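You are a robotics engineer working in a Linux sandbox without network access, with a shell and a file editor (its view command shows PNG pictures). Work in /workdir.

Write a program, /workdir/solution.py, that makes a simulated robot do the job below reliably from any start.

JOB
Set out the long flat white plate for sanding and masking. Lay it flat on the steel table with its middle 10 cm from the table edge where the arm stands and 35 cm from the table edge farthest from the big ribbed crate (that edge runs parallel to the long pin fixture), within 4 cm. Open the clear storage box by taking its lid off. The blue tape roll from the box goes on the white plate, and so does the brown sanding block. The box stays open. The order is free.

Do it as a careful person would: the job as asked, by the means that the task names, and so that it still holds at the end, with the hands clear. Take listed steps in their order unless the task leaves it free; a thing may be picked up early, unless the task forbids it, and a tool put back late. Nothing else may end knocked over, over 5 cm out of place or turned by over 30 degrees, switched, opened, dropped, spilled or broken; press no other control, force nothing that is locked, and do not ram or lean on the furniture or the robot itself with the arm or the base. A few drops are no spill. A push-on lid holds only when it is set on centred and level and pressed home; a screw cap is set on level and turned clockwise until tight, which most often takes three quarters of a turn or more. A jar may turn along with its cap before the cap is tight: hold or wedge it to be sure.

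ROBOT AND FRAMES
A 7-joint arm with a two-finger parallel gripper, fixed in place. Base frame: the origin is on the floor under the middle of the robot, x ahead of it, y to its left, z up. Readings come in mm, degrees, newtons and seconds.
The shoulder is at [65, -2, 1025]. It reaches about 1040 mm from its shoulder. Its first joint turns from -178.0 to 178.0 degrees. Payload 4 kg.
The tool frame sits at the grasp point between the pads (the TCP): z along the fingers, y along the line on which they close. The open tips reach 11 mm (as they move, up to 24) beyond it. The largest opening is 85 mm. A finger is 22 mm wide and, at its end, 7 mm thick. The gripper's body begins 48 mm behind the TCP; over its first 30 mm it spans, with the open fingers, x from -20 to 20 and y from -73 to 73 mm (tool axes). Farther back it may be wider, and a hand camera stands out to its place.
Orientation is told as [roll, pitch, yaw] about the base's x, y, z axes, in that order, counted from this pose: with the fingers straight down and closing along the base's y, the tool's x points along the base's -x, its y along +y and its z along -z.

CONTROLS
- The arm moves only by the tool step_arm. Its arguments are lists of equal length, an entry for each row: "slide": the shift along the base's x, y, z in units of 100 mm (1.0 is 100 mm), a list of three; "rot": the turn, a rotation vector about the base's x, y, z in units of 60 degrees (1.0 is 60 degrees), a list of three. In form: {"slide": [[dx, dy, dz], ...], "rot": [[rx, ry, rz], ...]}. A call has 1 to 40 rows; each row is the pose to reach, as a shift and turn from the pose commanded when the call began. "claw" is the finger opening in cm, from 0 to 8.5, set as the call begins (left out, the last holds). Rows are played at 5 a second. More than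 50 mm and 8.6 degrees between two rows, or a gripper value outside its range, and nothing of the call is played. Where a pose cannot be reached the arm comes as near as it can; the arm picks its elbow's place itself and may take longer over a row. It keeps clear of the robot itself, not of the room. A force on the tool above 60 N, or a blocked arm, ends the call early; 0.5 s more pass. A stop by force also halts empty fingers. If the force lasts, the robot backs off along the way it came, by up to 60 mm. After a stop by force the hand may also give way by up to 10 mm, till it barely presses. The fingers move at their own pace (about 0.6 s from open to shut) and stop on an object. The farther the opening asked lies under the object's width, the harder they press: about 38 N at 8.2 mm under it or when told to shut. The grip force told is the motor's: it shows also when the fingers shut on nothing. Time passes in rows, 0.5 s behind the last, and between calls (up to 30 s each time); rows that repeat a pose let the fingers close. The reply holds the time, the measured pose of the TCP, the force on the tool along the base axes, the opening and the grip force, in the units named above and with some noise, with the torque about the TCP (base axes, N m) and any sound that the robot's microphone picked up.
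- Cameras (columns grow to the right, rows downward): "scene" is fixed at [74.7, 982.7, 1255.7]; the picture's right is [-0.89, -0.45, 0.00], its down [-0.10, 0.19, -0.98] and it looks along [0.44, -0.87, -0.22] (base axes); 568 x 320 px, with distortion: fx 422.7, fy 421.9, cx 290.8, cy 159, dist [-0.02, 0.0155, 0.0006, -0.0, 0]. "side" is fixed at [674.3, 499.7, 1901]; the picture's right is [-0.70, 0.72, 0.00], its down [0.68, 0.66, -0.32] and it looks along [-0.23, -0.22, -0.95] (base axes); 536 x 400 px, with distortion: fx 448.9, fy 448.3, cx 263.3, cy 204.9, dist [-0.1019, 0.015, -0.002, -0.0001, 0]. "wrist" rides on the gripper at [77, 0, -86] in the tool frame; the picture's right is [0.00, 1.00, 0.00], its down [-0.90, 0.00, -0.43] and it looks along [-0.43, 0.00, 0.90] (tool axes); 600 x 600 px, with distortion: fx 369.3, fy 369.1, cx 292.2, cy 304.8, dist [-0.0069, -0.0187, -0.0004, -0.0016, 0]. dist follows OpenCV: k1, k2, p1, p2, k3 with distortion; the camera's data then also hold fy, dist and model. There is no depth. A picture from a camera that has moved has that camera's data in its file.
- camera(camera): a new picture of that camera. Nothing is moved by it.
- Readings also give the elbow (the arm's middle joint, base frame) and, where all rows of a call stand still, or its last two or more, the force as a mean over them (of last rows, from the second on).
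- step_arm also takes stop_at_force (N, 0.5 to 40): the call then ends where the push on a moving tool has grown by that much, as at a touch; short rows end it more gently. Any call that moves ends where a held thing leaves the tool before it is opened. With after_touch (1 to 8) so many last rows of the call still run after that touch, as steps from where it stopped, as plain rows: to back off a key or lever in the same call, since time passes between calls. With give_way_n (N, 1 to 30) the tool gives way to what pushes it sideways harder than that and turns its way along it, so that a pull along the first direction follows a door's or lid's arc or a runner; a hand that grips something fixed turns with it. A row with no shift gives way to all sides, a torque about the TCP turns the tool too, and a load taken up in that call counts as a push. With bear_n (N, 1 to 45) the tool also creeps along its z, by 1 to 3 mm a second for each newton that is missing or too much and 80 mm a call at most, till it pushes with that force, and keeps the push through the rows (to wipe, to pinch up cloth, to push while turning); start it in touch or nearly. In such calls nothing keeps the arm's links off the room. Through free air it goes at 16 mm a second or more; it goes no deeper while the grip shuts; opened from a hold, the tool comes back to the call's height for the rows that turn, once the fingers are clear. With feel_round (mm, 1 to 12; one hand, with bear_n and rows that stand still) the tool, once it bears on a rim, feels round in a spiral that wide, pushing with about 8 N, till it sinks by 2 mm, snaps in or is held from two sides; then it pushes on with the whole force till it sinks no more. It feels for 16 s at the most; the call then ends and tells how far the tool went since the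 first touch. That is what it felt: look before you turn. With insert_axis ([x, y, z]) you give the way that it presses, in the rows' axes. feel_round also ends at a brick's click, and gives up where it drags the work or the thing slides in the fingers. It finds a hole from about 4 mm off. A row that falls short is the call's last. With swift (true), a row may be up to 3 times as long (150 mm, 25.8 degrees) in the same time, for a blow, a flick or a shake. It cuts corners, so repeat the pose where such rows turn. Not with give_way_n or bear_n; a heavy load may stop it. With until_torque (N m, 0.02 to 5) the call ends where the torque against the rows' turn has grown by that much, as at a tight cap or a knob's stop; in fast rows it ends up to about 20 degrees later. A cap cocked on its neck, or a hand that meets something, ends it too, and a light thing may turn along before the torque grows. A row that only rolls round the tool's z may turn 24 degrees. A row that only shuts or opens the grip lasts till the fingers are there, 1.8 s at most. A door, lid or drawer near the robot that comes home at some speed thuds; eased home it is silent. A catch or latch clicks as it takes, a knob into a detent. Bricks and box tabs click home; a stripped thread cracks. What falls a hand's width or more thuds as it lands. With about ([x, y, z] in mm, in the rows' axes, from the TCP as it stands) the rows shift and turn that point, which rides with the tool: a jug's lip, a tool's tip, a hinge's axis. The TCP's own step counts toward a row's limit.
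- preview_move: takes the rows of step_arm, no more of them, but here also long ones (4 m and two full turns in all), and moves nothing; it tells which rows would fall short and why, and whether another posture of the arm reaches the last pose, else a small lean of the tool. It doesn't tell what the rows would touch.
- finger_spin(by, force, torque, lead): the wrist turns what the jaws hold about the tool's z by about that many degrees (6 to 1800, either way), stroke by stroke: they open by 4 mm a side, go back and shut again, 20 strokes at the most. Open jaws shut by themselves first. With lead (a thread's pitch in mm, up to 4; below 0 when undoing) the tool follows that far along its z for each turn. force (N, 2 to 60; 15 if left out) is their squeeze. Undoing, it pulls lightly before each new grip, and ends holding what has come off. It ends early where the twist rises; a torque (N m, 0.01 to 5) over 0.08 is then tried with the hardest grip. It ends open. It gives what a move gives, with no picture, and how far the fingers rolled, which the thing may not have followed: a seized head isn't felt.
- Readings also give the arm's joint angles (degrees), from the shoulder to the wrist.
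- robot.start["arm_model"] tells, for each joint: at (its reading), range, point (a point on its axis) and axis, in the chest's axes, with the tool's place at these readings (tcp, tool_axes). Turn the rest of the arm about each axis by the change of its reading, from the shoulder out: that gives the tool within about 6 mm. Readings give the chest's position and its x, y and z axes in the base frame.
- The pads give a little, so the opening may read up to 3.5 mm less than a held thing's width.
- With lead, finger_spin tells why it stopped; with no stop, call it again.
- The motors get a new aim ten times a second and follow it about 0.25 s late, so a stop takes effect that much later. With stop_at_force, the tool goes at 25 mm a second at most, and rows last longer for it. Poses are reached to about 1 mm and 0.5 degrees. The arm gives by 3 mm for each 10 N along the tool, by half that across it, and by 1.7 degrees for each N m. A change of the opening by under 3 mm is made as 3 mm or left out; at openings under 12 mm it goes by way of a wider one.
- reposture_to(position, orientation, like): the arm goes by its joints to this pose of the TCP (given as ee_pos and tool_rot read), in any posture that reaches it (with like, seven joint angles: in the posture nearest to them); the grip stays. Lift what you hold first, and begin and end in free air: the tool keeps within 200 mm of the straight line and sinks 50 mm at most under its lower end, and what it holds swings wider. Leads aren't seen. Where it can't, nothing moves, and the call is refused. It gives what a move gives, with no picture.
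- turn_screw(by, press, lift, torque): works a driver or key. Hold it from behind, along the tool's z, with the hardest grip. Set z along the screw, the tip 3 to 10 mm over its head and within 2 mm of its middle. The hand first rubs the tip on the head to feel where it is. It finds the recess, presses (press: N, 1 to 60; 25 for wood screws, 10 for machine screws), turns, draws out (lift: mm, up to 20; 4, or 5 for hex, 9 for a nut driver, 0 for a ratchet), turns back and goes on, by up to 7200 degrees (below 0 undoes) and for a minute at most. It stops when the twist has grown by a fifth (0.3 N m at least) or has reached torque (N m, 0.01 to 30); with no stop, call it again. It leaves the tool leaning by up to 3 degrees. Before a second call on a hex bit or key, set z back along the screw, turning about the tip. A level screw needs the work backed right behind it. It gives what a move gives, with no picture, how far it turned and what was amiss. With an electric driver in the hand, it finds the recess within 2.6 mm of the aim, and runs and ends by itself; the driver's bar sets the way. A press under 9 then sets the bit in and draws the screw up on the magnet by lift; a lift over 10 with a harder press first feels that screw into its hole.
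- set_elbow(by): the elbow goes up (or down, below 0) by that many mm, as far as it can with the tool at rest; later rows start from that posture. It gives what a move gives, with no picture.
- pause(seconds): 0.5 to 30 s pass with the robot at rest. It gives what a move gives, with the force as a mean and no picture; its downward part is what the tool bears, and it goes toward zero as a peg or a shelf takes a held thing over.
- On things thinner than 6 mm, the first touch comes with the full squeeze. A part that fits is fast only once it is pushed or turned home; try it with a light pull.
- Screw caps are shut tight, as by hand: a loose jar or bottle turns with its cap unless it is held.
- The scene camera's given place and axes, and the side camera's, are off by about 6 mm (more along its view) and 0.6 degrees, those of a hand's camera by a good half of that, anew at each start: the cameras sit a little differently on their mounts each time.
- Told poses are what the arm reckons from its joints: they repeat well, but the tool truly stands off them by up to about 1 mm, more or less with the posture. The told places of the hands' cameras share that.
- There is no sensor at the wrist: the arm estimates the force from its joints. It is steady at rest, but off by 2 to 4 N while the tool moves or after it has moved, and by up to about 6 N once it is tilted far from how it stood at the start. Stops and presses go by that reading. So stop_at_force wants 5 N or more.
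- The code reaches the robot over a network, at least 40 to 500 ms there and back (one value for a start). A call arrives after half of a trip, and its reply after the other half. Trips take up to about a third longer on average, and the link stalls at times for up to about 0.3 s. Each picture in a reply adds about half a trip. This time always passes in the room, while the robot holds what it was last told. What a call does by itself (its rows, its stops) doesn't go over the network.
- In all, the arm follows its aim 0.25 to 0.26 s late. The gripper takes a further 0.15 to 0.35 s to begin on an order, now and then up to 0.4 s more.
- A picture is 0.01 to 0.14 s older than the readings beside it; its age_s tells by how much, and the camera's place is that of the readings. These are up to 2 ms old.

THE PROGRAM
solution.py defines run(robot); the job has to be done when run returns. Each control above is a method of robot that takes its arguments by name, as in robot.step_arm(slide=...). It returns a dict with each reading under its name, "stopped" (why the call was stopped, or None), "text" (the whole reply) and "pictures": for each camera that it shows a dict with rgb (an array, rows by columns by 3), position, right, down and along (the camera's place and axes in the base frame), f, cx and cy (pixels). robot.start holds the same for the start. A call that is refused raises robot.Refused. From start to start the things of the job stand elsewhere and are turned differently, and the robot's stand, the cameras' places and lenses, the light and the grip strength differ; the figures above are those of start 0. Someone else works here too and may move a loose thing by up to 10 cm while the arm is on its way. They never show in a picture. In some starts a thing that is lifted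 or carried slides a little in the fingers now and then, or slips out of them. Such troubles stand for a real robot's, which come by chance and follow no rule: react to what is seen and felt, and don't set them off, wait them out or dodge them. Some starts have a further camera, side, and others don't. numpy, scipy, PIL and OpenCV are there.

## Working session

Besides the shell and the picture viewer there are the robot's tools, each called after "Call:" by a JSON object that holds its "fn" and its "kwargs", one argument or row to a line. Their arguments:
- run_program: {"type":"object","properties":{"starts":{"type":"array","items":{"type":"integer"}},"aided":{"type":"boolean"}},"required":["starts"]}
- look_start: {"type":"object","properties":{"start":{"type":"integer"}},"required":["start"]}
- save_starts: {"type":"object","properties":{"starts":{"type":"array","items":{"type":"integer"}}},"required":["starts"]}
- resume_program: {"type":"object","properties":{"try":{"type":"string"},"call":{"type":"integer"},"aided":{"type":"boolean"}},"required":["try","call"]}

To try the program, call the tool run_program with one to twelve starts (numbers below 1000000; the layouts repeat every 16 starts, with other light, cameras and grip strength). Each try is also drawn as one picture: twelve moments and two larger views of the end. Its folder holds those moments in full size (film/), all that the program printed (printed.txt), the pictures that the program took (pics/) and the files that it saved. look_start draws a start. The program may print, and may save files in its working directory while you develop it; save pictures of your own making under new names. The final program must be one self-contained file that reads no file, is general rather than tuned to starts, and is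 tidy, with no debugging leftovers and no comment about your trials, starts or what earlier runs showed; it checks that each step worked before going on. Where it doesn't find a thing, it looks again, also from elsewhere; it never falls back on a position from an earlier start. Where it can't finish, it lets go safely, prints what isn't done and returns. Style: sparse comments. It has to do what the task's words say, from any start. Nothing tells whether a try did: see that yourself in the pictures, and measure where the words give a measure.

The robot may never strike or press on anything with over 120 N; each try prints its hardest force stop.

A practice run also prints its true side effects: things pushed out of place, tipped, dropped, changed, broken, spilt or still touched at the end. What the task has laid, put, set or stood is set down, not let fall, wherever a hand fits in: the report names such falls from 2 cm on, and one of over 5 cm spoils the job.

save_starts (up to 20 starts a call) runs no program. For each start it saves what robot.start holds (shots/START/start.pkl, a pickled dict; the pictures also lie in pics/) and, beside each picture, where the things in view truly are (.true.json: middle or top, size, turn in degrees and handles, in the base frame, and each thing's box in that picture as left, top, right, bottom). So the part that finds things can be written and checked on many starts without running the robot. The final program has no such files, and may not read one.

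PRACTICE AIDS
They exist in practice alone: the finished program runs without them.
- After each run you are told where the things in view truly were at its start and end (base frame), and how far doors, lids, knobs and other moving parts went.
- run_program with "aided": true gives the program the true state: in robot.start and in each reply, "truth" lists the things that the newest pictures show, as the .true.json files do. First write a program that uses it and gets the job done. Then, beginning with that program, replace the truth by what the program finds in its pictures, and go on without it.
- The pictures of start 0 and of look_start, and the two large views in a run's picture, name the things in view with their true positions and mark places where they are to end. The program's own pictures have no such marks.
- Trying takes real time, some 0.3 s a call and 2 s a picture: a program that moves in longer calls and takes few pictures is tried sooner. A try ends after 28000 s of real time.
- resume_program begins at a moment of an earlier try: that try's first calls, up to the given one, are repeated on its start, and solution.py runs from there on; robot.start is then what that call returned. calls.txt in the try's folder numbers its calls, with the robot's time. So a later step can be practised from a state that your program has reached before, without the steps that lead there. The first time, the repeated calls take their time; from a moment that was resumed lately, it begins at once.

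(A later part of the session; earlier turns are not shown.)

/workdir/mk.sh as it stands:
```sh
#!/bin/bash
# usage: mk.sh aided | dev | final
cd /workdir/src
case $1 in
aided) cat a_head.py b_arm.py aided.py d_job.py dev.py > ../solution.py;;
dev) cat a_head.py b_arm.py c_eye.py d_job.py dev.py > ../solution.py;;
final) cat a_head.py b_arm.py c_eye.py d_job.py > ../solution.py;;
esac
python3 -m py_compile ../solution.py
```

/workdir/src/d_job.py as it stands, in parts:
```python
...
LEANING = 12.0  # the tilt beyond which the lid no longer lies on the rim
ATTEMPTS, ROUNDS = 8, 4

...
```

```bash
cd /workdir/runs/075_start622311 && ls pics | tr '\n' ' ' | cut -c1-1500; echo; sed -n 14,125p calls.txt | awk '{printf "%s:%s:%s  ", $1,$2,$4}'; echo; cat /workdir/src/dev.py
```

```text
000_scene.json 000_scene.png 000_side.json 000_side.png 000_wrist.json 000_wrist.png 007_wrist.json 007_wrist.png 011_wrist.json 011_wrist.png 014_wrist.json 014_wrist.png 018_wrist.json 018_wrist.png 022_wrist.json 022_wrist.png 027_wrist.json 027_wrist.png 033_wrist.json 033_wrist.png 048_wrist.json 048_wrist.png 052_wrist.json 052_wrist.png 055_wrist.json 055_wrist.png 061_wrist.json 061_wrist.png 067_wrist.json 067_wrist.png 080_wrist.json 080_wrist.png 084_wrist.json 084_wrist.png 087_wrist.json 087_wrist.png 092_wrist.json 092_wrist.png 098_wrist.json 098_wrist.png 112_wrist.json 112_wrist.png 115_wrist.json 115_wrist.png 119_wrist.json 119_wrist.png 124_wrist.json 124_wrist.png 129_wrist.json 129_wrist.png 143_wrist.json 143_wrist.png 148_wrist.json 148_wrist.png 154_wrist.json 154_wrist.png 166_wrist.json 166_wrist.png 169_wrist.json 169_wrist.png 173_wrist.json 173_wrist.png 198_wrist.json 198_wrist.png 201_wrist.json 201_wrist.png 205_wrist.json 205_wrist.png 210_wrist.json 210_wrist.png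 222_wrist.json 222_wrist.png 225_wrist.json 225_wrist.png 230_wrist.json 230_wrist.png 234_wrist.json 234_wrist.png 246_wrist.json 246_wrist.png 249_wrist.json 249_wrist.png 252_wrist.json 252_wrist.png 255_wrist.json 255_wrist.png 259_wrist.json 259_wrist.png 

14:25.4:pause  15:25.5:camera  16:51.7:step_arm  17:52.8:pause  18:52.9:camera  19:55.9:step_arm  20:56.7:step_arm  21:57.8:pause  22:57.9:camera  23:60.2:step_arm  24:62.3:step_arm  25:63.1:step_arm  26:64.2:pause  27:64.3:camera  28:66.4:step_arm  29:67.4:step_arm  30:68.3:step_arm  31:72.2:step_arm  32:73.4:step_arm  33:75.4:step_arm  34:77.4:step_arm  35:79.4:step_arm  36:81.0:reposture_to  37:82.0:step_arm  38:83.1:pause  39:83.2:camera  40:87.6:step_arm  41:88.7:pause  42:88.8:camera  43:90.7:step_arm  44:91.8:pause  45:91.9:camera  46:95.7:step_arm  47:101.2:step_arm  48:102.3:pause  49:102.4:camera  50:104.8:step_arm  51:106.8:step_arm  52:107.6:step_arm  53:108.7:pause  54:108.8:camera  55:111.0:step_arm  56:112.0:step_arm  57:113.6:step_arm  58:114.8:step_arm  59:116.8:step_arm  60:118.8:step_arm  61:120.9:step_arm  62:122.6:reposture_to  63:124.4:step_arm  64:125.5:pause  65:125.6:camera  66:127.4:step_arm  67:128.5:pause  68:128.6:camera  69:130.6:step_arm  70:131.7:pause  71:131.8:camera  72:135.5:step_arm  73:141.0:step_arm  74:142.1:pause  75:142.2:camera  76:144.7:step_arm  77:146.7:step_arm  78:147.5:step_arm  79:148.6:pause  80:148.7:camera  81:151.2:step_arm  82:152.2:step_arm  83:154.9:step_arm  84:156.2:step_arm  85:157.4:step_arm  86:159.4:step_arm  87:161.5:step_arm  88:163.4:step_arm  89:165.2:reposture_to  90:167.2:step_arm  91:168.3:pause  92:168.4:camera  93:170.6:step_arm  94:171.7:pause  95:171.8:camera  96:173.7:step_arm  97:174.8:pause  98:174.9:camera  99:178.8:step_arm  100:184.7:step_arm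  101:185.8:pause  102:185.9:camera  103:188.5:step_arm  104:190.5:step_arm  105:191.3:step_arm  106:192.4:pause  107:192.5:camera  108:194.8:step_arm  109:195.9:step_arm  110:197.0:step_arm  111:199.5:step_arm  112:200.7:step_arm  113:202.7:step_arm  114:205.2:step_arm  115:207.2:step_arm  116:209.3:reposture_to  117:211.4:step_arm  118:212.5:pause  119:212.7:camera  120:218.4:step_arm  121:225.1:step_arm  122:226.2:pause  123:226.3:camera  124:228.6:step_arm  125:230.8:step_arm  


import json as _json, sys as _sys, traceback as _tb, time as _time
_LOG = []
_SEEN = {}
_DROP = None
_TN = {PLATE: 'flat white plate', LID: 'storage box lid', BOX: 'clear storage box', TAPE: 'tape roll', BLOCK: 'sanding block', DISH: 'steel parts dish'}
def _job():
    f = _sys._getframe(2)
    while f:
        if isinstance(f.f_locals.get('self'), Job): return f.f_locals['self'], '%s:%d' % (f.f_code.co_name, f.f_lineno)
        f = f.f_back
    return None, ''
class _Spy:
    def __init__(s, robot):
        s.r = robot; s.start = robot.start; s.Refused = robot.Refused; s.n = 0; s.f = open('trace.txt', 'w'); s.true = {}; s.note(robot.start); s.last = robot.start
        s.rng = np.random.default_rng(int(np.asarray(robot.start['pictures']['wrist']['rgb']).sum()) if robot.start.get('pictures') else 0)
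        s.drops = {size: [size, s.rng.uniform(lo, hi)] for size, lo, hi in _DROP or []}
        if _DROP: print('drops', {NAMES[k]: round(v[1]) for k, v in s.drops.items()}, file=s.f)
    def note(s, r):
        for t in r.get('truth', []):
            s.true[t['name']] = t
            if 'yaw' in t and 'centre' in t and t['name'] not in ('sealed pack of bushes', 'hard rubber pad'):
                key = (tuple(t['centre']), t['yaw'], t['tilt'])
                old = _SEEN.get(t['name'])
                if old is None or np.abs(np.subtract(old[0], key[0])).max() > 1.5 or abs(wrap(old[1] - key[1])) > 1.5 or abs(old[2] - key[2]) > 1.5:
                    _SEEN[t['name']] = key; print('      TRUE', t['name'], *key, file=s.f)
    def __getattr__(s, name):
        def call(**kw):
            job, w = _job()
            try:
                cut = None; s.drop = job and job.held and s.drops.get(job.held.size)
                if s.drop and name == 'step_arm' and job.held and job.held.size == s.drop[0] and 'claw' not in kw and s.last['grip_width'] < 80 and not (s.drop[0] == LID and len(kw['slide']) == 30 and s.last['grip_width'] > 22):
                    way = np.cumsum(np.linalg.norm(np.diff(np.vstack([[0, 0, 0], kw['slide']]), axis=0), axis=1)) * 100
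                    if way[-1] > s.drop[1]: cut = int(np.searchsorted(way, s.drop[1])) + 1
                    s.drop[1] -= way[-1]
                if cut:
                    del s.drops[s.drop[0]]
                    cut = max(1, cut - 2)
                    s.r.step_arm(**dict(kw, slide=kw['slide'][:cut], rot=kw['rot'][:cut]))
                    still = dict(slide=[[0, 0, 0]] * 4, rot=[[0, 0, 0]] * 4)
                    rest = list(range(cut, min(cut + 4, len(kw['slide'])))) or [cut - 1]
                    R = lambda v: Rotation.from_rotvec(np.multiply(v, 60), degrees=True)
                    s.r.step_arm(claw=min(8.5, s.last['grip_width'] / 10 + 1.2), slide=[np.subtract(kw['slide'][i], kw['slide'][cut - 1]).tolist() for i in rest],
                                 rot=[((R(kw['rot'][i]) * R(kw['rot'][cut - 1]).inv()).as_rotvec(degrees=True) / 60).tolist() for i in rest],
                                 **{k: v for k, v in kw.items() if k == 'stop_at_force'})
                    r = dict(s.r.step_arm(claw=0, **still), stopped='EMULATED the held thing left the tool'); s.n += 2
                else: r = getattr(s.r, name)(**kw)
            except s.Refused as e:
                print('REFUSED', w, name, str(e)[:200], file=s.f); s.f.flush(); raise
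            s.n += 1
            if name == 'camera':
                _LOG.append(dict(n=s.n, where=w, truth=r.get('truth'), ee_pos=s.last['ee_pos'], tool_rot=s.last['tool_rot'], w=s.last['grip_width']))
                _json.dump(_LOG, open('log.json', 'w')); print(s.n, w, 'camera', len(_LOG) - 1, file=s.f)
            elif 'ee_pos' in r:
                s.last = r
                extra = [(k, v) for k, v in r.items() if k not in ('stopped', 'text', 'time', 'ee_pos', 'tool_rot', 'force', 'mean force', 'ft_torque', 'grip_width', 'grasp_force', 'joint angles', 'elbow', 'chest position', 'chest axes', 'truth', 'pictures', 'stopped in row', "joints allow a turn about the tool's z of", 'arm_model')]
                print(s.n, w, name[:5], len(kw.get('slide', [])), 't', r['time'], r['ee_pos'], [round(v) for v in r['tool_rot']], 'F', r['force'], 'w', r['grip_width'], 'q', [round(v) for v in r['joint angles']], ('TOUCH' if 'as much as' in (r['stopped'] or '') else (r['stopped'] or '')[:90]), str([e for e in extra if 'stopped' not in e[0]] or '')[:200], file=s.f)
            s.note(r)
            s.f.flush()
            return r
        return call
_find = find
def find(size, views, *a, **k):
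    t0 = _time.time(); f = _find(size, views, *a, **k); t = _SPY.true.get(_TN.get(size))
    text = 'None'
    if f:
        text = '%.0f,%.0f,%.0f a%.0f s%.0f b%.0f q%.2f' % (*f.centre, f.angle, f.slope, f.bank, merit(f, views))
        if t:
            e = f.centre - f.frame[:, 2] * size[2] / 2 - t['centre']
            text += ' err %.0f,%.0f,%.0f tilt %.0f' % (*e, f.tilt - t['tilt']) + (' BAD' if np.abs(e).max() > 10 else '')
    print('      FIND', NAMES[size], len(views), text, '%.1fs' % (_time.time() - t0), file=_SPY.f); _SPY.f.flush()
    return f
_run = run
def run(robot):
    global _SPY
    _SPY = _Spy(robot)
    try: _run(_SPY)
    except Exception:
        print('CRASH', _tb.format_exc().strip().split('\n')[-1], [(f.name, f.lineno) for f in _tb.extract_tb(_sys.exc_info()[2])][2:])
        _SPY.camera(camera='wrist')
_survey = Job.survey
def _dev_survey(self):
    r = _survey(self)
    t = _SPY.true.get('clear storage box')
    if t and np.linalg.norm(self.things[BOX].xy - t['centre'][:2]) > 20:
        self.note(Thing(np.array(t['centre'][:2], float), 1026.0, t['yaw'] + 90, BOX)); self.lid_grip = LidGrip(36, 1)
        print('dev: box from truth')
    return r
Job.survey = _dev_survey
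```

```bash
cd /workdir && ./mk.sh dev && echo built
```

```text
built
```

Call:
{"fn": "run_program", "kwargs": {
  "starts": [622311,721278],
  "aided": true
}}

```text
start 622311: the program ran to its end; ended at 244 s after 122 calls; force stops 0; side effects: none; picture: runs/076_start622311/film.png
truly, at the start (base frame, mm): flat white plate middle [567.0, 180.0, 1038.0], turned 180.0 degrees; bare table strip top [370.0, 345.0, 900.0], turned 180.0 degrees; clear storage box middle [589.0, 185.0, 963.0], turned -174.0 degrees; tape roll middle [598.0, 293.0, 990.0], turned 180.0 degrees; sanding block middle [307.0, 200.0, 933.0], turned 180.0 degrees; steel parts dish middle [307.0, 200.0, 921.0], turned 180.0 degrees; storage box lid middle [589.0, 185.0, 1026.0], turned -174.0 degrees; sealed pack of bushes middle [578.0, 292.0, 941.0], turned -174.0 degrees; sealed pack of bushes middle [589.0, 185.0, 947.0], turned -174.0 degrees; label roll middle [623.0, 104.0, 960.0], turned -174.0 degrees
truly, at the end (base frame, mm): flat white plate middle [341.0, 604.0, 903.0], turned -90.0 degrees; bare table strip top [370.0, 345.0, 900.0], turned 180.0 degrees; clear storage box middle [589.0, 185.0, 963.0], turned -174.0 degrees; tape roll middle [341.0, 663.0, 918.0], turned -170.0 degrees; sanding block middle [342.0, 530.0, 921.0], turned -90.0 degrees; steel parts dish middle [307.0, 200.0, 921.0], turned 180.0 degrees; sealed pack of bushes middle [578.0, 292.0, 941.0], turned -174.0 degrees; storage box lid middle [597.0, 624.0, 908.0], turned -170.0 degrees; sealed pack of bushes middle [589.0, 185.0, 947.0], turned -174.0 degrees
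Done.

start 721278: the program ran to its end; ended at 331 s after 144 calls; force stops 0; side effects: none; picture: runs/076_start721278/film.png
truly, at the start (base frame, mm): flat white plate middle [620.0, 47.0, 1038.0], turned 180.0 degrees; bare table strip top [370.0, 245.0, 900.0], turned 180.0 degrees; clear storage box middle [642.0, 52.0, 963.0], turned -174.0 degrees; tape roll middle [651.0, 160.0, 990.0], turned 180.0 degrees; sanding block middle [360.0, 67.0, 933.0], turned 180.0 degrees; steel parts dish middle [360.0, 67.0, 921.0], turned 180.0 degrees; sealed pack of bushes middle [631.0, 159.0, 941.0], turned -174.0 degrees; storage box lid middle [642.0, 52.0, 1026.0], turned -174.0 degrees; sealed pack of bushes middle [642.0, 52.0, 947.0], turned -174.0 degrees
truly, at the end (base frame, mm): flat white plate middle [345.0, 503.0, 903.0], turned -90.0 degrees; bare table strip top [370.0, 245.0, 900.0], turned 180.0 degrees; clear storage box middle [643.0, 52.0, 963.0], turned -174.0 degrees; tape roll middle [347.0, 562.0, 918.0], turned -174.0 degrees; sanding block middle [348.0, 428.0, 921.0], turned -90.0 degrees; steel parts dish middle [360.0, 67.0, 921.0], turned 180.0 degrees; storage box lid middle [661.0, 494.0, 908.0], turned -180.0 degrees; sealed pack of bushes middle [631.0, 159.0, 941.0], turned -174.0 degrees
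Interrupted: the plate did not come to rest in its place
Done.
```

```bash
cd /workdir && ./mk.sh final && cmp solution.py final_v5.py && echo restored; d=$(ls -d runs/*_start622311 | tail -1); echo $d; grep -n -E "transfer|TRUE flat|FIND plate|release" $d/trace.txt | head -75 | cut -c1-190
```

```text
restored
runs/076_start622311
1:      TRUE flat white plate (567.0, 180.0, 1038.0) 180.0 0
24:      FIND plate 4 569,181,1041 a0 s0 b0 q0.87 err 2,1,-0 tilt 0 6.9s
31:      FIND plate 1 568,181,1040 a0 s0 b0 q0.82 err 1,1,-1 tilt 0 0.3s
36:      FIND plate 1 568,180,1040 a0 s0 b0 q0.85 err 1,-0,-1 tilt 0 0.3s
37:23 transfer:1029 step_ 4 t 59.2 [567.0, 179.1, 1064.2] [0, 0, 180] F [-0.5, 0.2, -0.5] w 85.2 q [27, 32, 16, 60, -8, 89, -14]  
38:24 transfer:1030 step_ 7 t 61.4 [568.0, 179.7, 1046.1] [0, 0, -180] F [0.6, -0.2, 0.4] w 85.2 q [27, 33, 16, 62, -8, 86, -13] TOUCH 
39:25 transfer:1036 step_ 1 t 62.2 [567.5, 179.7, 1048.5] [0, 0, -180] F [0.2, 0.0, -0.6] w 85.2 q [27, 32, 16, 62, -8, 86, -13]  
40:26 transfer:1037 pause 0 t 63.3 [567.5, 179.7, 1048.9] [0, 0, -180] F [0.0, 1.0, -0.4] w 85.2 q [27, 32, 16, 62, -8, 87, -13]  
41:27 transfer:1037 camera 6
42:      FIND plate 1 569,180,1042 a0 s0 b0 q0.72 err 2,-0,1 tilt 0 0.3s
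43:28 transfer:1042 step_ 3 t 65.4 [567.3, 180.1, 1049.7] [0, 0, -180] F [0.0, -0.3, 1.4] w 76.1 q [27, 32, 16, 62, -8, 86, -13]  
44:29 transfer:1045 step_ 2 t 66.4 [567.9, 179.8, 1064.2] [0, 0, -180] F [0.2, 0.8, -7.2] w 76.1 q [27, 32, 16, 59, -8, 89, -13]  
45:      TRUE flat white plate (568.0, 180.0, 1053.0) -180.0 0
46:30 transfer:1047 step_ 1 t 67.3 [568.2, 180.0, 1070.2] [0, 0, -180] F [0.2, 0.5, -7.8] w 76.1 q [27, 32, 16, 58, -8, 90, -13]  
47:      TRUE flat white plate (568.0, 180.0, 1059.0) -180.0 0
48:31 transfer:1048 step_ 23 t 72.6 [341.3, 603.9, 934.4] [0, 0, -90] F [0.1, 0.2, -5.0] w 76.1 q [63, 57, -7, 36, 6, 87, 23]  
49:      TRUE flat white plate (342.0, 603.0, 923.0) -90.0 0
50:32 transfer:1049 step_ 10 t 74.9 [341.4, 604.1, 914.7] [0, 0, -90] F [-0.5, 0.1, -5.5] w 76.1 q [63, 57, -7, 38, 6, 85, 23] TOUCH 
51:      TRUE flat white plate (341.0, 604.0, 903.0) -90.0 0
52:33 transfer:1051 step_ 3 t 76.5 [341.2, 604.2, 914.7] [0, 0, -90] F [-0.5, 1.0, -0.3] w 85.2 q [63, 58, -6, 38, 6, 85, 23]  
53:34 transfer:1055 step_ 3 t 77.7 [341.4, 604.0, 958.8] [0, 0, -90] F [-0.6, 0.8, -0.9] w 85.2 q [64, 57, -6, 30, 6, 93, 24]  
58:      FIND plate 1 341,606,905 a90 s0 b0 q0.92 err 0,2,-1 tilt 0 0.3s
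107:74 transfer:1029 step_ 3 t 164.8 [590.1, 281.9, 1030.5] [0, 20, -124] F [-0.6, 1.8, -1.0] w 84.7 q [27, 29, 9, 74, -18, 62, 43]  
108:75 transfer:1030 step_ 8 t 167.1 [595.9, 291.2, 1001.6] [0, 20, -123] F [-0.2, 1.5, -2.1] w 84.7 q [28, 31, 8, 76, -19, 58, 43]  
109:76 transfer:1037 pause 0 t 168.2 [596.0, 291.1, 1002.0] [0, 20, -123] F [-0.2, 1.5, -1.9] w 84.7 q [28, 31, 8, 76, -19, 58, 43]  
110:77 transfer:1037 camera 13
112:78 transfer:1042 step_ 3 t 170.3 [595.4, 291.4, 1002.0] [0, 20, -123] F [-1.9, 0.9, -0.4] w 76.1 q [28, 31, 8, 76, -18, 58, 43]  
113:79 transfer:1045 step_ 6 t 172.1 [590.4, 282.3, 1030.8] [0, 20, -123] F [-0.6, 2.7, -0.6] w 76.1 q [27, 29, 8, 74, -18, 62, 43]  
115:80 transfer:1047 step_ 6 t 174.0 [590.0, 282.7, 1073.8] [0, 20, -123] F [-2.3, 1.2, -2.1] w 76.1 q [27, 28, 8, 68, -17, 69, 41]  
117:81 transfer:1048 step_ 14 t 177.6 [340.2, 659.2, 952.5] [0, 20, -113] F [-0.2, 1.4, -2.0] w 76.1 q [71, 46, 9, 57, -8, 57, 4]  
119:82 transfer:1049 step_ 10 t 180.0 [339.6, 659.9, 930.8] [0, 20, -113] F [-2.3, 1.9, -0.8] w 76.1 q [70, 47, 8, 60, -9, 53, 5] TOUCH 
121:83 transfer:1051 step_ 3 t 181.6 [339.6, 659.9, 930.7] [0, 20, -113] F [-2.4, 1.9, -0.9] w 84.7 q [70, 47, 8, 60, -9, 53, 5]  
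122:84 transfer:1055 step_ 3 t 182.8 [337.4, 652.3, 974.2] [0, 20, -113] F [-1.3, 1.2, -1.9] w 84.7 q [70, 44, 8, 57, -8, 59, 5]  
137:96 transfer:1029 step_ 2 t 204.0 [307.2, 199.8, 974.4] [0, 0, 180] F [0.1, 0.5, -0.4] w 84.7 q [54, 6, 17, 114, -2, 60, -36]  
138:97 transfer:1030 step_ 9 t 206.4 [307.4, 199.4, 940.6] [0, 0, 180] F [0.6, 0.5, -0.2] w 84.7 q [56, 9, 20, 118, -4, 53, -34]  
139:98 transfer:1037 pause 0 t 207.5 [307.6, 199.5, 941.0] [0, 0, 180] F [0.6, 0.6, -0.2] w 84.7 q [56, 9, 20, 118, -4, 53, -34]  
140:99 transfer:1037 camera 17
142:100 transfer:1042 step_ 3 t 210.7 [307.5, 199.8, 941.6] [0, 0, 180] F [-0.6, 0.0, 2.0] w 61.9 q [56, 9, 20, 118, -4, 53, -34]  
143:101 transfer:1045 step_ 6 t 212.5 [307.7, 199.5, 970.9] [0, 0, 180] F [-0.1, 0.4, -2.4] w 61.9 q [57, 6, 20, 115, -3, 59, -35]  
145:102 transfer:1047 step_ 2 t 213.6 [307.8, 199.4, 989.3] [0, 0, 180] F [-0.7, 1.0, -1.6] w 61.9 q [57, 5, 20, 113, -2, 62, -36]  
147:103 transfer:1048 step_ 19 t 218.0 [340.7, 530.8, 952.2] [0, 0, -90] F [0.9, 0.6, -0.8] w 61.9 q [61, 44, -2, 58, 2, 78, 27]  
149:104 transfer:1049 step_ 10 t 220.4 [341.6, 530.4, 929.3] [0, 0, -90] F [0.1, -0.2, 0.9] w 61.9 q [61, 45, -2, 60, 2, 74, 27] TOUCH 
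151:105 transfer:1051 step_ 3 t 222.0 [341.5, 530.4, 929.3] [0, 0, -90] F [0.1, 0.0, 0.4] w 84.7 q [61, 45, -2, 60, 2, 74, 27]  
152:106 transfer:1055 step_ 3 t 223.2 [341.6, 530.4, 974.1] [0, 0, -90] F [-0.6, 0.2, -1.5] w 84.7 q [61, 44, -3, 55, 2, 81, 27]  
161:      FIND plate 1 342,606,906 a90 s0 b0 q0.73 err 1,2,-0 tilt 0 0.3s
```

```bash
cd /workdir && d=$(ls -d runs/*_start721278 | tail -1); echo $d; sed -n 36,85p $d/trace.txt | cut -c1-200; sed -n 1,200p $d/printed.txt
```

```text
runs/076_start721278
      FIND plate 1 621,47,1038 a-0 s0 b0 q0.86 err 1,-0,-3 tilt 0 0.4s
23 transfer:1029 step_ 4 t 65.5 [620.5, 45.8, 1063.1] [0, 0, 180] F [0.1, 0.3, -0.2] w 85.2 q [13, 36, 20, 53, -12, 92, 2]  
24 transfer:1030 step_ 7 t 68.0 [621.1, 46.2, 1045.8] [0, 0, 180] F [0.5, -0.6, 0.8] w 85.2 q [14, 36, 20, 56, -12, 89, 2] TOUCH 
25 transfer:1036 step_ 1 t 69.1 [621.0, 46.2, 1048.6] [0, 0, 180] F [-0.6, -0.8, -0.9] w 85.2 q [14, 36, 20, 56, -12, 89, 2]  
26 transfer:1037 pause 0 t 70.5 [621.0, 46.3, 1048.6] [0, 0, 180] F [-0.8, -1.0, -1.3] w 85.2 q [14, 36, 20, 56, -12, 89, 2]  
27 transfer:1037 camera 6
      FIND plate 1 622,46,1042 a0 s0 b0 q0.74 err 2,-1,1 tilt 0 0.3s
28 transfer:1042 step_ 3 t 73.4 [620.8, 46.2, 1049.0] [0, 0, 180] F [0.4, -2.0, -0.7] w 76.0 q [14, 36, 20, 56, -12, 89, 3]  
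29 transfer:1045 step_ 2 t 74.7 [620.6, 46.7, 1063.7] [0, 0, 180] F [-0.4, 0.2, -8.5] w 76.0 q [14, 36, 20, 53, -12, 92, 2]  
      TRUE flat white plate (619.0, 47.0, 1053.0) -180.0 0
30 transfer:1047 step_ 1 t 75.9 [621.0, 46.6, 1070.4] [0, 0, 180] F [0.4, -1.3, -8.6] w 76.0 q [13, 36, 20, 52, -12, 93, 2]  
      TRUE flat white plate (620.0, 47.0, 1059.0) -180.0 0
31 transfer:1048 step_ 25 t 82.0 [344.2, 503.0, 934.6] [0, 0, -90] F [0.1, -0.8, -6.0] w 76.0 q [58, 42, -5, 66, 4, 72, 27]  
      TRUE flat white plate (344.0, 502.0, 923.0) -90.0 0
32 transfer:1049 step_ 10 t 83.9 [345.8, 504.4, 929.2] [0, 0, -90] F [-0.9, -1.7, 3.7] w 36.4 q [58, 42, -5, 66, 4, 71, 27] TOUCH 
      TRUE flat white plate (345.0, 502.0, 903.0) -90.0 0
33 release:1233 step_ 3 t 85.3 [345.5, 504.7, 930.0] [0, 0, -90] F [-1.8, -0.2, 6.9] w 0.0 q [58, 42, -5, 66, 4, 72, 27]  
34 <lambda>:1243 step_ 7 t 86.8 [344.8, 503.0, 942.0] [0, 0, -90] F [-0.4, -0.2, -1.6] w 0.0 q [58, 41, -6, 65, 4, 74, 27] stopped in row 4: the held thing left the tool; the commanded pose is now the
35 stand_off:1222 step_ 10 t 89.7 [286.2, 398.3, 1209.9] [0, 0, -90] F [-0.9, 0.1, -0.9] w 0.0 q [56, 23, -8, 47, 3, 110, 28]  
36 stand_off:1223 step_ 3 t 92.0 [285.8, 398.6, 1209.7] [0, 0, -90] F [-1.3, -0.4, -0.3] w 85.2 q [56, 23, -8, 47, 3, 110, 28]  
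37 stand_off:1224 repos 0 t 94.4 [296.5, 417.5, 1300.2] [0, 24, -119] F [0.1, 0.3, -4.3] w 85.2 q [63, 10, 4, 52, -1, 94, 1]  
38 seek:844 step_ 2 t 95.8 [320.0, 458.4, 1262.2] [0, 18, -120] F [-1.5, 0.8, -1.5] w 85.2 q [64, 20, 7, 44, -3, 98, 2]  
39 seek:844 pause 0 t 97.2 [319.8, 458.2, 1262.6] [0, 18, -120] F [-1.6, 0.9, -1.1] w 85.2 q [64, 20, 7, 44, -3, 98, 2]  
40 seek:844 camera 7
      FIND plate 1 349,506,904 a90 s0 b0 q0.83 err 3,3,-2 tilt 0 2.0s
41 close_in:1009 step_ 11 t 103.2 [349.1, 505.9, 1100.2] [0, 0, -90] F [-0.7, -1.7, 1.1] w 85.2 q [60, 41, 1, 37, -1, 102, 30]  
42 close_in:1009 step_ 15 t 109.8 [347.6, 504.9, 959.1] [0, 0, -90] F [-0.6, -0.6, -1.5] w 85.2 q [61, 41, 2, 63, -2, 76, 31]  
43 close_in:1009 pause 0 t 111.1 [347.9, 505.4, 959.4] [0, 0, -90] F [-0.5, 0.0, -1.6] w 85.2 q [61, 41, 2, 63, -2, 76, 31]  
44 close_in:1009 camera 8
      FIND plate 1 347,502,904 a90 s0 b0 q0.95 err 1,-1,-2 tilt 0 0.4s
45 transfer:1029 step_ 4 t 114.3 [346.8, 501.9, 928.4] [0, 0, -90] F [1.0, -0.2, 0.6] w 85.2 q [61, 42, 2, 67, -1, 71, 30]  
46 transfer:1030 step_ 7 t 116.8 [346.5, 502.8, 910.5] [0, 0, -90] F [-0.8, -1.7, 0.3] w 85.2 q [61, 43, 2, 68, -1, 69, 31] TOUCH 
47 transfer:1036 step_ 1 t 117.8 [346.8, 502.7, 914.1] [0, 0, -90] F [0.2, -1.0, -1.8] w 85.2 q [61, 43, 2, 68, -1, 69, 30]  
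48 transfer:1037 pause 0 t 119.2 [346.7, 502.7, 913.7] [0, 0, -90] F [-0.3, -0.9, -2.0] w 85.2 q [61, 43, 2, 68, -1, 69, 30]  
49 transfer:1037 camera 9
      FIND plate 1 347,503,905 a90 s0 b0 q0.79 err 1,-0,-1 tilt 0 0.3s
50 transfer:1042 step_ 3 t 122.7 [346.6, 502.8, 914.4] [0, 0, -90] F [-0.8, -0.7, 1.7] w 76.0 q [61, 43, 2, 68, -1, 69, 30]  
      TRUE flat white plate (347.0, 503.0, 903.0) -90.0 0
51 transfer:1045 step_ 2 t 124.1 [346.6, 502.5, 927.9] [0, 0, -90] F [-0.6, 0.6, -8.2] w 76.0 q [61, 42, 1, 67, -1, 71, 30]  
      TRUE flat white plate (346.0, 502.0, 917.0) -90.0 0
52 transfer:1047 step_ 1 t 125.3 [346.9, 502.9, 935.6] [0, 0, -90] F [0.3, 0.4, -8.1] w 76.0 q [61, 42, 1, 66, -1, 73, 30]  
      TRUE flat white plate (347.0, 503.0, 925.0) -90.0 0
53 transfer:1048 step_ 1 t 126.4 [344.8, 503.2, 935.4] [0, 0, -90] F [0.6, 0.6, -7.0] w 76.0 q [61, 41, 1, 66, -1, 72, 30]  
      TRUE flat white plate (345.0, 503.0, 924.0) -90.0 0
54 transfer:1049 step_ 10 t 128.9 [345.1, 503.6, 914.2] [0, 0, -90] F [0.0, -0.2, -5.3] w 76.0 q [61, 42, 1, 68, -1, 69, 30] TOUCH 
      TRUE flat white plate (345.0, 503.0, 903.0) -90.0 0
55 transfer:1051 step_ 3 t 130.8 [345.0, 503.1, 914.4] [0, 0, -90] F [0.6, -0.4, -0.1] w 85.2 q [61, 42, 1, 68, -1, 69, 30]  
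56 transfer:1055 step_ 3 t 132.4 [344.9, 503.0, 959.7] [0, 0, -90] F [0.1, 0.1, -1.6] w 85.2 q [60, 40, 1, 64, -1, 76, 30]  
57 seek:844 step_ 6 t 134.4 [345.5, 502.4, 1099.1] [0, 0, -90] F [0.1, 1.2, -1.3] w 85.2 q [60, 40, 0, 39, 0, 101, 30]  
58 seek:844 step_ 11 t 137.5 [318.8, 457.9, 1131.2] [0, 18, -119] F [-0.9, 1.3, -1.2] w 85.2 q [63, 16, 4, 74, -2, 72, 2]  
Interrupted: the plate did not come to rest in its place
Done.
```

```bash
cd /workdir && sed -i 's/^ATTEMPTS, ROUNDS = 8, 4/ATTEMPTS, ROUNDS = 12, 4/' src/d_job.py && ./mk.sh final && diff solution.py final_v5.py; cp solution.py final_v6.py; grep -n -E "truth|open\(|pickle|json|_SPY" solution.py; md5sum solution.py
```

```text
718c718
< ATTEMPTS, ROUNDS = 12, 4
---
> ATTEMPTS, ROUNDS = 8, 4
8b6c762b593d598f7abda2c3102aafbc  solution.py
```

Call:
{"fn": "run_program", "kwargs": {
  "starts": [800000,811105,822210,833315,844420,855525,866630,877735]
}}

```text
start 800000: the program ran to its end; ended at 365 s after 169 calls; force stops 0; side effects: none; picture: runs/077_start800000/film.png
truly, at the start (base frame, mm): flat white plate middle [620.0, 206.0, 1038.0], turned 180.0 degrees; clear storage box middle [642.0, 211.0, 963.0], turned -174.0 degrees; tape roll middle [651.0, 319.0, 990.0], turned 180.0 degrees; sanding block middle [360.0, 226.0, 933.0], turned 180.0 degrees; steel parts dish middle [360.0, 226.0, 921.0], turned 180.0 degrees
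truly, at the end (base frame, mm): flat white plate middle [342.0, 500.0, 903.0], turned -115.0 degrees; clear storage box middle [643.0, 208.0, 963.0], turned -174.0 degrees; tape roll middle [366.0, 552.0, 918.0], turned -177.0 degrees; sanding block middle [309.0, 432.0, 921.0], turned -115.0 degrees; steel parts dish middle [356.0, 233.0, 921.0], turned -177.0 degrees; sealed pack of bushes middle [631.0, 315.0, 941.0], turned -174.0 degrees; sealed pack of bushes middle [641.0, 208.0, 947.0], turned -175.0 degrees
Interrupted: stopped in row 13: the held thing left the tool; the commanded pose is now the measured one
Interrupted: stopped in row 9: the held thing left the tool; the commanded pose is now the measured one
Done.

start 811105: the program ran to its end; ended at 271 s after 143 calls; force stops 0; side effects: none; picture: runs/077_start811105/film.png
truly, at the start (base frame, mm): flat white plate middle [620.0, 232.0, 1038.0], turned 180.0 degrees; bare table strip top [370.0, 295.0, 900.0], turned 180.0 degrees; clear storage box middle [642.0, 237.0, 963.0], turned -174.0 degrees; tape roll middle [651.0, 345.0, 990.0], turned 180.0 degrees; sanding block middle [360.0, 252.0, 933.0], turned 180.0 degrees; steel parts dish middle [360.0, 252.0, 921.0], turned 180.0 degrees; storage box lid middle [642.0, 237.0, 1026.0], turned -174.0 degrees
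truly, at the end (base frame, mm): flat white plate middle [340.0, 554.0, 903.0], turned -59.0 degrees; bare table strip top [370.0, 295.0, 900.0], turned 180.0 degrees; clear storage box middle [642.0, 237.0, 963.0], turned -174.0 degrees; tape roll middle [309.0, 604.0, 918.0], turned -174.0 degrees; sanding block middle [378.0, 492.0, 921.0], turned -59.0 degrees; steel parts dish middle [360.0, 252.0, 921.0], turned 180.0 degrees; sealed pack of bushes middle [631.0, 344.0, 941.0], turned -174.0 degrees; storage box lid middle [567.0, 653.0, 908.0], turned -169.0 degrees; sealed pack of bushes middle [643.0, 237.0, 947.0], turned -174.0 degrees
Interrupted: stopped in row 8: the held thing left the tool; the commanded pose is now the measured one
Done.

start 822210: the program ran to its end; ended at 255 s after 122 calls; force stops 0; side effects: none; picture: runs/077_start822210/film.png
truly, at the start (base frame, mm): flat white plate middle [620.0, 282.0, 1038.0], turned 180.0 degrees; bare table strip top [370.0, 295.0, 900.0], turned 180.0 degrees; clear storage box middle [642.0, 287.0, 963.0], turned -174.0 degrees; tape roll middle [651.0, 395.0, 990.0], turned 180.0 degrees; sanding block middle [360.0, 302.0, 933.0], turned 180.0 degrees; steel parts dish middle [360.0, 302.0, 921.0], turned 180.0 degrees
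truly, at the end (base frame, mm): flat white plate middle [342.0, 548.0, 903.0], turned -55.0 degrees; bare table strip top [370.0, 295.0, 900.0], turned 180.0 degrees; clear storage box middle [645.0, 287.0, 963.0], turned -174.0 degrees; tape roll middle [310.0, 594.0, 918.0], turned -169.0 degrees; sanding block middle [386.0, 484.0, 921.0], turned -55.0 degrees; steel parts dish middle [360.0, 302.0, 921.0], turned 180.0 degrees; sealed pack of bushes middle [633.0, 394.0, 941.0], turned -174.0 degrees; sealed pack of bushes middle [645.0, 287.0, 947.0], turned -174.0 degrees; storage box lid middle [535.0, 701.0, 908.0], turned -160.0 degrees; label roll middle [678.0, 206.0, 961.0], turned -174.0 degrees
Done.

start 833315: the program ran to its end; ended at 281 s after 122 calls; force stops 0; side effects: none; picture: runs/077_start833315/film.png
truly, at the start (base frame, mm): flat white plate middle [664.0, 180.0, 1038.0], turned 180.0 degrees; bare table strip top [370.0, 345.0, 900.0], turned 180.0 degrees; clear storage box middle [686.0, 185.0, 963.0], turned -174.0 degrees; tape roll middle [695.0, 293.0, 990.0], turned 180.0 degrees; sanding block middle [404.0, 200.0, 933.0], turned 180.0 degrees; steel parts dish middle [404.0, 200.0, 921.0], turned 180.0 degrees; storage box lid middle [686.0, 185.0, 1026.0], turned -174.0 degrees; sealed pack of bushes middle [675.0, 292.0, 941.0], turned -174.0 degrees; sealed pack of bushes middle [686.0, 185.0, 947.0], turned -174.0 degrees; label roll middle [720.0, 104.0, 960.0], turned -174.0 degrees
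truly, at the end (base frame, mm): flat white plate middle [342.0, 598.0, 903.0], turned -90.0 degrees; bare table strip top [370.0, 345.0, 900.0], turned 180.0 degrees; clear storage box middle [687.0, 185.0, 963.0], turned -174.0 degrees; tape roll middle [344.0, 654.0, 918.0], turned -170.0 degrees; sanding block middle [343.0, 522.0, 921.0], turned -90.0 degrees; steel parts dish middle [404.0, 200.0, 921.0], turned 180.0 degrees; storage box lid middle [625.0, 622.0, 908.0], turned -170.0 degrees; sealed pack of bushes middle [675.0, 292.0, 941.0], turned -174.0 degrees
Done.

start 844420: the program ran to its end; ended at 285 s after 138 calls; force stops 0; side effects: none; picture: runs/077_start844420/film.png
truly, at the start (base frame, mm): flat white plate middle [620.0, 55.0, 1038.0], turned 180.0 degrees; bare table strip top [370.0, 295.0, 900.0], turned 180.0 degrees; clear storage box middle [642.0, 60.0, 963.0], turned -174.0 degrees; tape roll middle [651.0, 168.0, 990.0], turned 180.0 degrees; sanding block middle [360.0, 75.0, 933.0], turned 180.0 degrees; steel parts dish middle [360.0, 75.0, 921.0], turned 180.0 degrees; storage box lid middle [642.0, 60.0, 1026.0], turned -174.0 degrees; label roll middle [676.0, -21.0, 960.0], turned -174.0 degrees; sealed pack of bushes middle [642.0, 60.0, 947.0], turned -174.0 degrees
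truly, at the end (base frame, mm): flat white plate middle [343.0, 551.0, 903.0], turned -90.0 degrees; bare table strip top [370.0, 295.0, 900.0], turned 180.0 degrees; clear storage box middle [643.0, 60.0, 963.0], turned -174.0 degrees; tape roll middle [346.0, 609.0, 918.0], turned -179.0 degrees; sanding block middle [345.0, 476.0, 921.0], turned -90.0 degrees; storage box lid middle [582.0, 509.0, 908.0], turned -179.0 degrees; steel parts dish middle [360.0, 75.0, 921.0], turned 180.0 degrees; sealed pack of bushes middle [631.0, 167.0, 941.0], turned -174.0 degrees
Interrupted: stopped in row 6: the held thing left the tool; the commanded pose is now the measured one
Interrupted: stopped in row 15: the held thing left the tool; the commanded pose is now the measured one
Done.

start 855525: the program ran to its end; ended at 344 s after 169 calls; force stops 0; side effects: none; picture: runs/077_start855525/film.png
truly, at the start (base frame, mm): flat white plate middle [638.0, 130.0, 1038.0], turned -180.0 degrees; bare table strip top [420.0, 295.0, 900.0], turned 180.0 degrees; clear storage box middle [660.0, 135.0, 963.0], turned -174.0 degrees; tape roll middle [669.0, 244.0, 990.0], turned -180.0 degrees; sanding block middle [378.0, 150.0, 933.0], turned -180.0 degrees; steel parts dish middle [378.0, 150.0, 921.0], turned -180.0 degrees
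truly, at the end (base frame, mm): flat white plate middle [391.0, 549.0, 903.0], turned -90.0 degrees; bare table strip top [420.0, 295.0, 900.0], turned 180.0 degrees; clear storage box middle [661.0, 135.0, 963.0], turned -174.0 degrees; tape roll middle [392.0, 607.0, 918.0], turned -175.0 degrees; sanding block middle [393.0, 474.0, 921.0], turned -90.0 degrees; steel parts dish middle [378.0, 150.0, 921.0], turned 180.0 degrees; sealed pack of bushes middle [649.0, 242.0, 941.0], turned -174.0 degrees; storage box lid middle [673.0, 584.0, 908.0], turned -169.0 degrees
Interrupted: stopped in row 16: the held thing left the tool; the commanded pose is now the measured one
Interrupted: stopped in row 1: the held thing left the tool; the commanded pose is now the measured one
Done.

start 866630: the program ran to its end; ended at 254 s after 122 calls; force stops 0; side effects: none; picture: runs/077_start866630/film.png
truly, at the start (base frame, mm): flat white plate middle [620.0, 120.0, 1038.0], turned 180.0 degrees; bare table strip top [370.0, 245.0, 900.0], turned 180.0 degrees; clear storage box middle [642.0, 125.0, 963.0], turned -174.0 degrees; tape roll middle [651.0, 233.0, 990.0], turned 180.0 degrees; sanding block middle [360.0, 140.0, 933.0], turned 180.0 degrees; steel parts dish middle [360.0, 140.0, 921.0], turned 180.0 degrees; storage box lid middle [642.0, 125.0, 1026.0], turned -174.0 degrees; sealed pack of bushes middle [631.0, 232.0, 941.0], turned -174.0 degrees; sealed pack of bushes middle [642.0, 125.0, 947.0], turned -174.0 degrees; label roll middle [676.0, 44.0, 960.0], turned -174.0 degrees
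truly, at the end (base frame, mm): flat white plate middle [346.0, 501.0, 903.0], turned -90.0 degrees; bare table strip top [370.0, 245.0, 900.0], turned 180.0 degrees; clear storage box middle [643.0, 124.0, 963.0], turned -174.0 degrees; tape roll middle [348.0, 558.0, 918.0], turned -180.0 degrees; sanding block middle [348.0, 426.0, 921.0], turned -90.0 degrees; steel parts dish middle [360.0, 140.0, 921.0], turned 180.0 degrees; sealed pack of bushes middle [631.0, 231.0, 941.0], turned -174.0 degrees; storage box lid middle [612.0, 564.0, 908.0], turned -180.0 degrees; sealed pack of bushes middle [643.0, 125.0, 947.0], turned -174.0 degrees
Done.

start 877735: the program ran to its end; ended at 363 s after 212 calls; force stops 0; side effects: none; picture: runs/077_start877735/film.png
truly, at the start (base frame, mm): flat white plate middle [567.0, 180.0, 1038.0], turned 180.0 degrees; bare table strip top [370.0, 345.0, 900.0], turned 180.0 degrees; clear storage box middle [589.0, 185.0, 963.0], turned -174.0 degrees; tape roll middle [598.0, 293.0, 990.0], turned 180.0 degrees; sanding block middle [307.0, 200.0, 933.0], turned 180.0 degrees; storage box lid middle [589.0, 185.0, 1026.0], turned -174.0 degrees; steel parts dish middle [307.0, 200.0, 921.0], turned 180.0 degrees; label roll middle [623.0, 104.0, 960.0], turned -174.0 degrees; sealed pack of bushes middle [589.0, 185.0, 947.0], turned -174.0 degrees; sealed pack of bushes middle [578.0, 292.0, 941.0], turned -174.0 degrees
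truly, at the end (base frame, mm): flat white plate middle [344.0, 599.0, 903.0], turned -90.0 degrees; bare table strip top [370.0, 345.0, 900.0], turned 180.0 degrees; clear storage box middle [590.0, 185.0, 963.0], turned -174.0 degrees; tape roll middle [346.0, 657.0, 918.0], turned -171.0 degrees; sanding block middle [346.0, 523.0, 921.0], turned -90.0 degrees; steel parts dish middle [308.0, 199.0, 921.0], turned -179.0 degrees; sealed pack of bushes middle [578.0, 292.0, 941.0], turned -174.0 degrees; storage box lid middle [634.0, 634.0, 908.0], turned -170.0 degrees; sealed pack of bushes middle [590.0, 185.0, 947.0], turned -174.0 degrees
Interrupted: stopped in row 6: the held thing left the tool; the commanded pose is now the measured one
Interrupted: stopped in row 9: the held thing left the tool; the commanded pose is now the measured one
Interrupted: stopped in row 4: the held thing left the tool; the commanded pose is now the measured one
Interrupted: stopped in row 8: the held thing left the tool; the commanded pose is now the measured one
Done.
```

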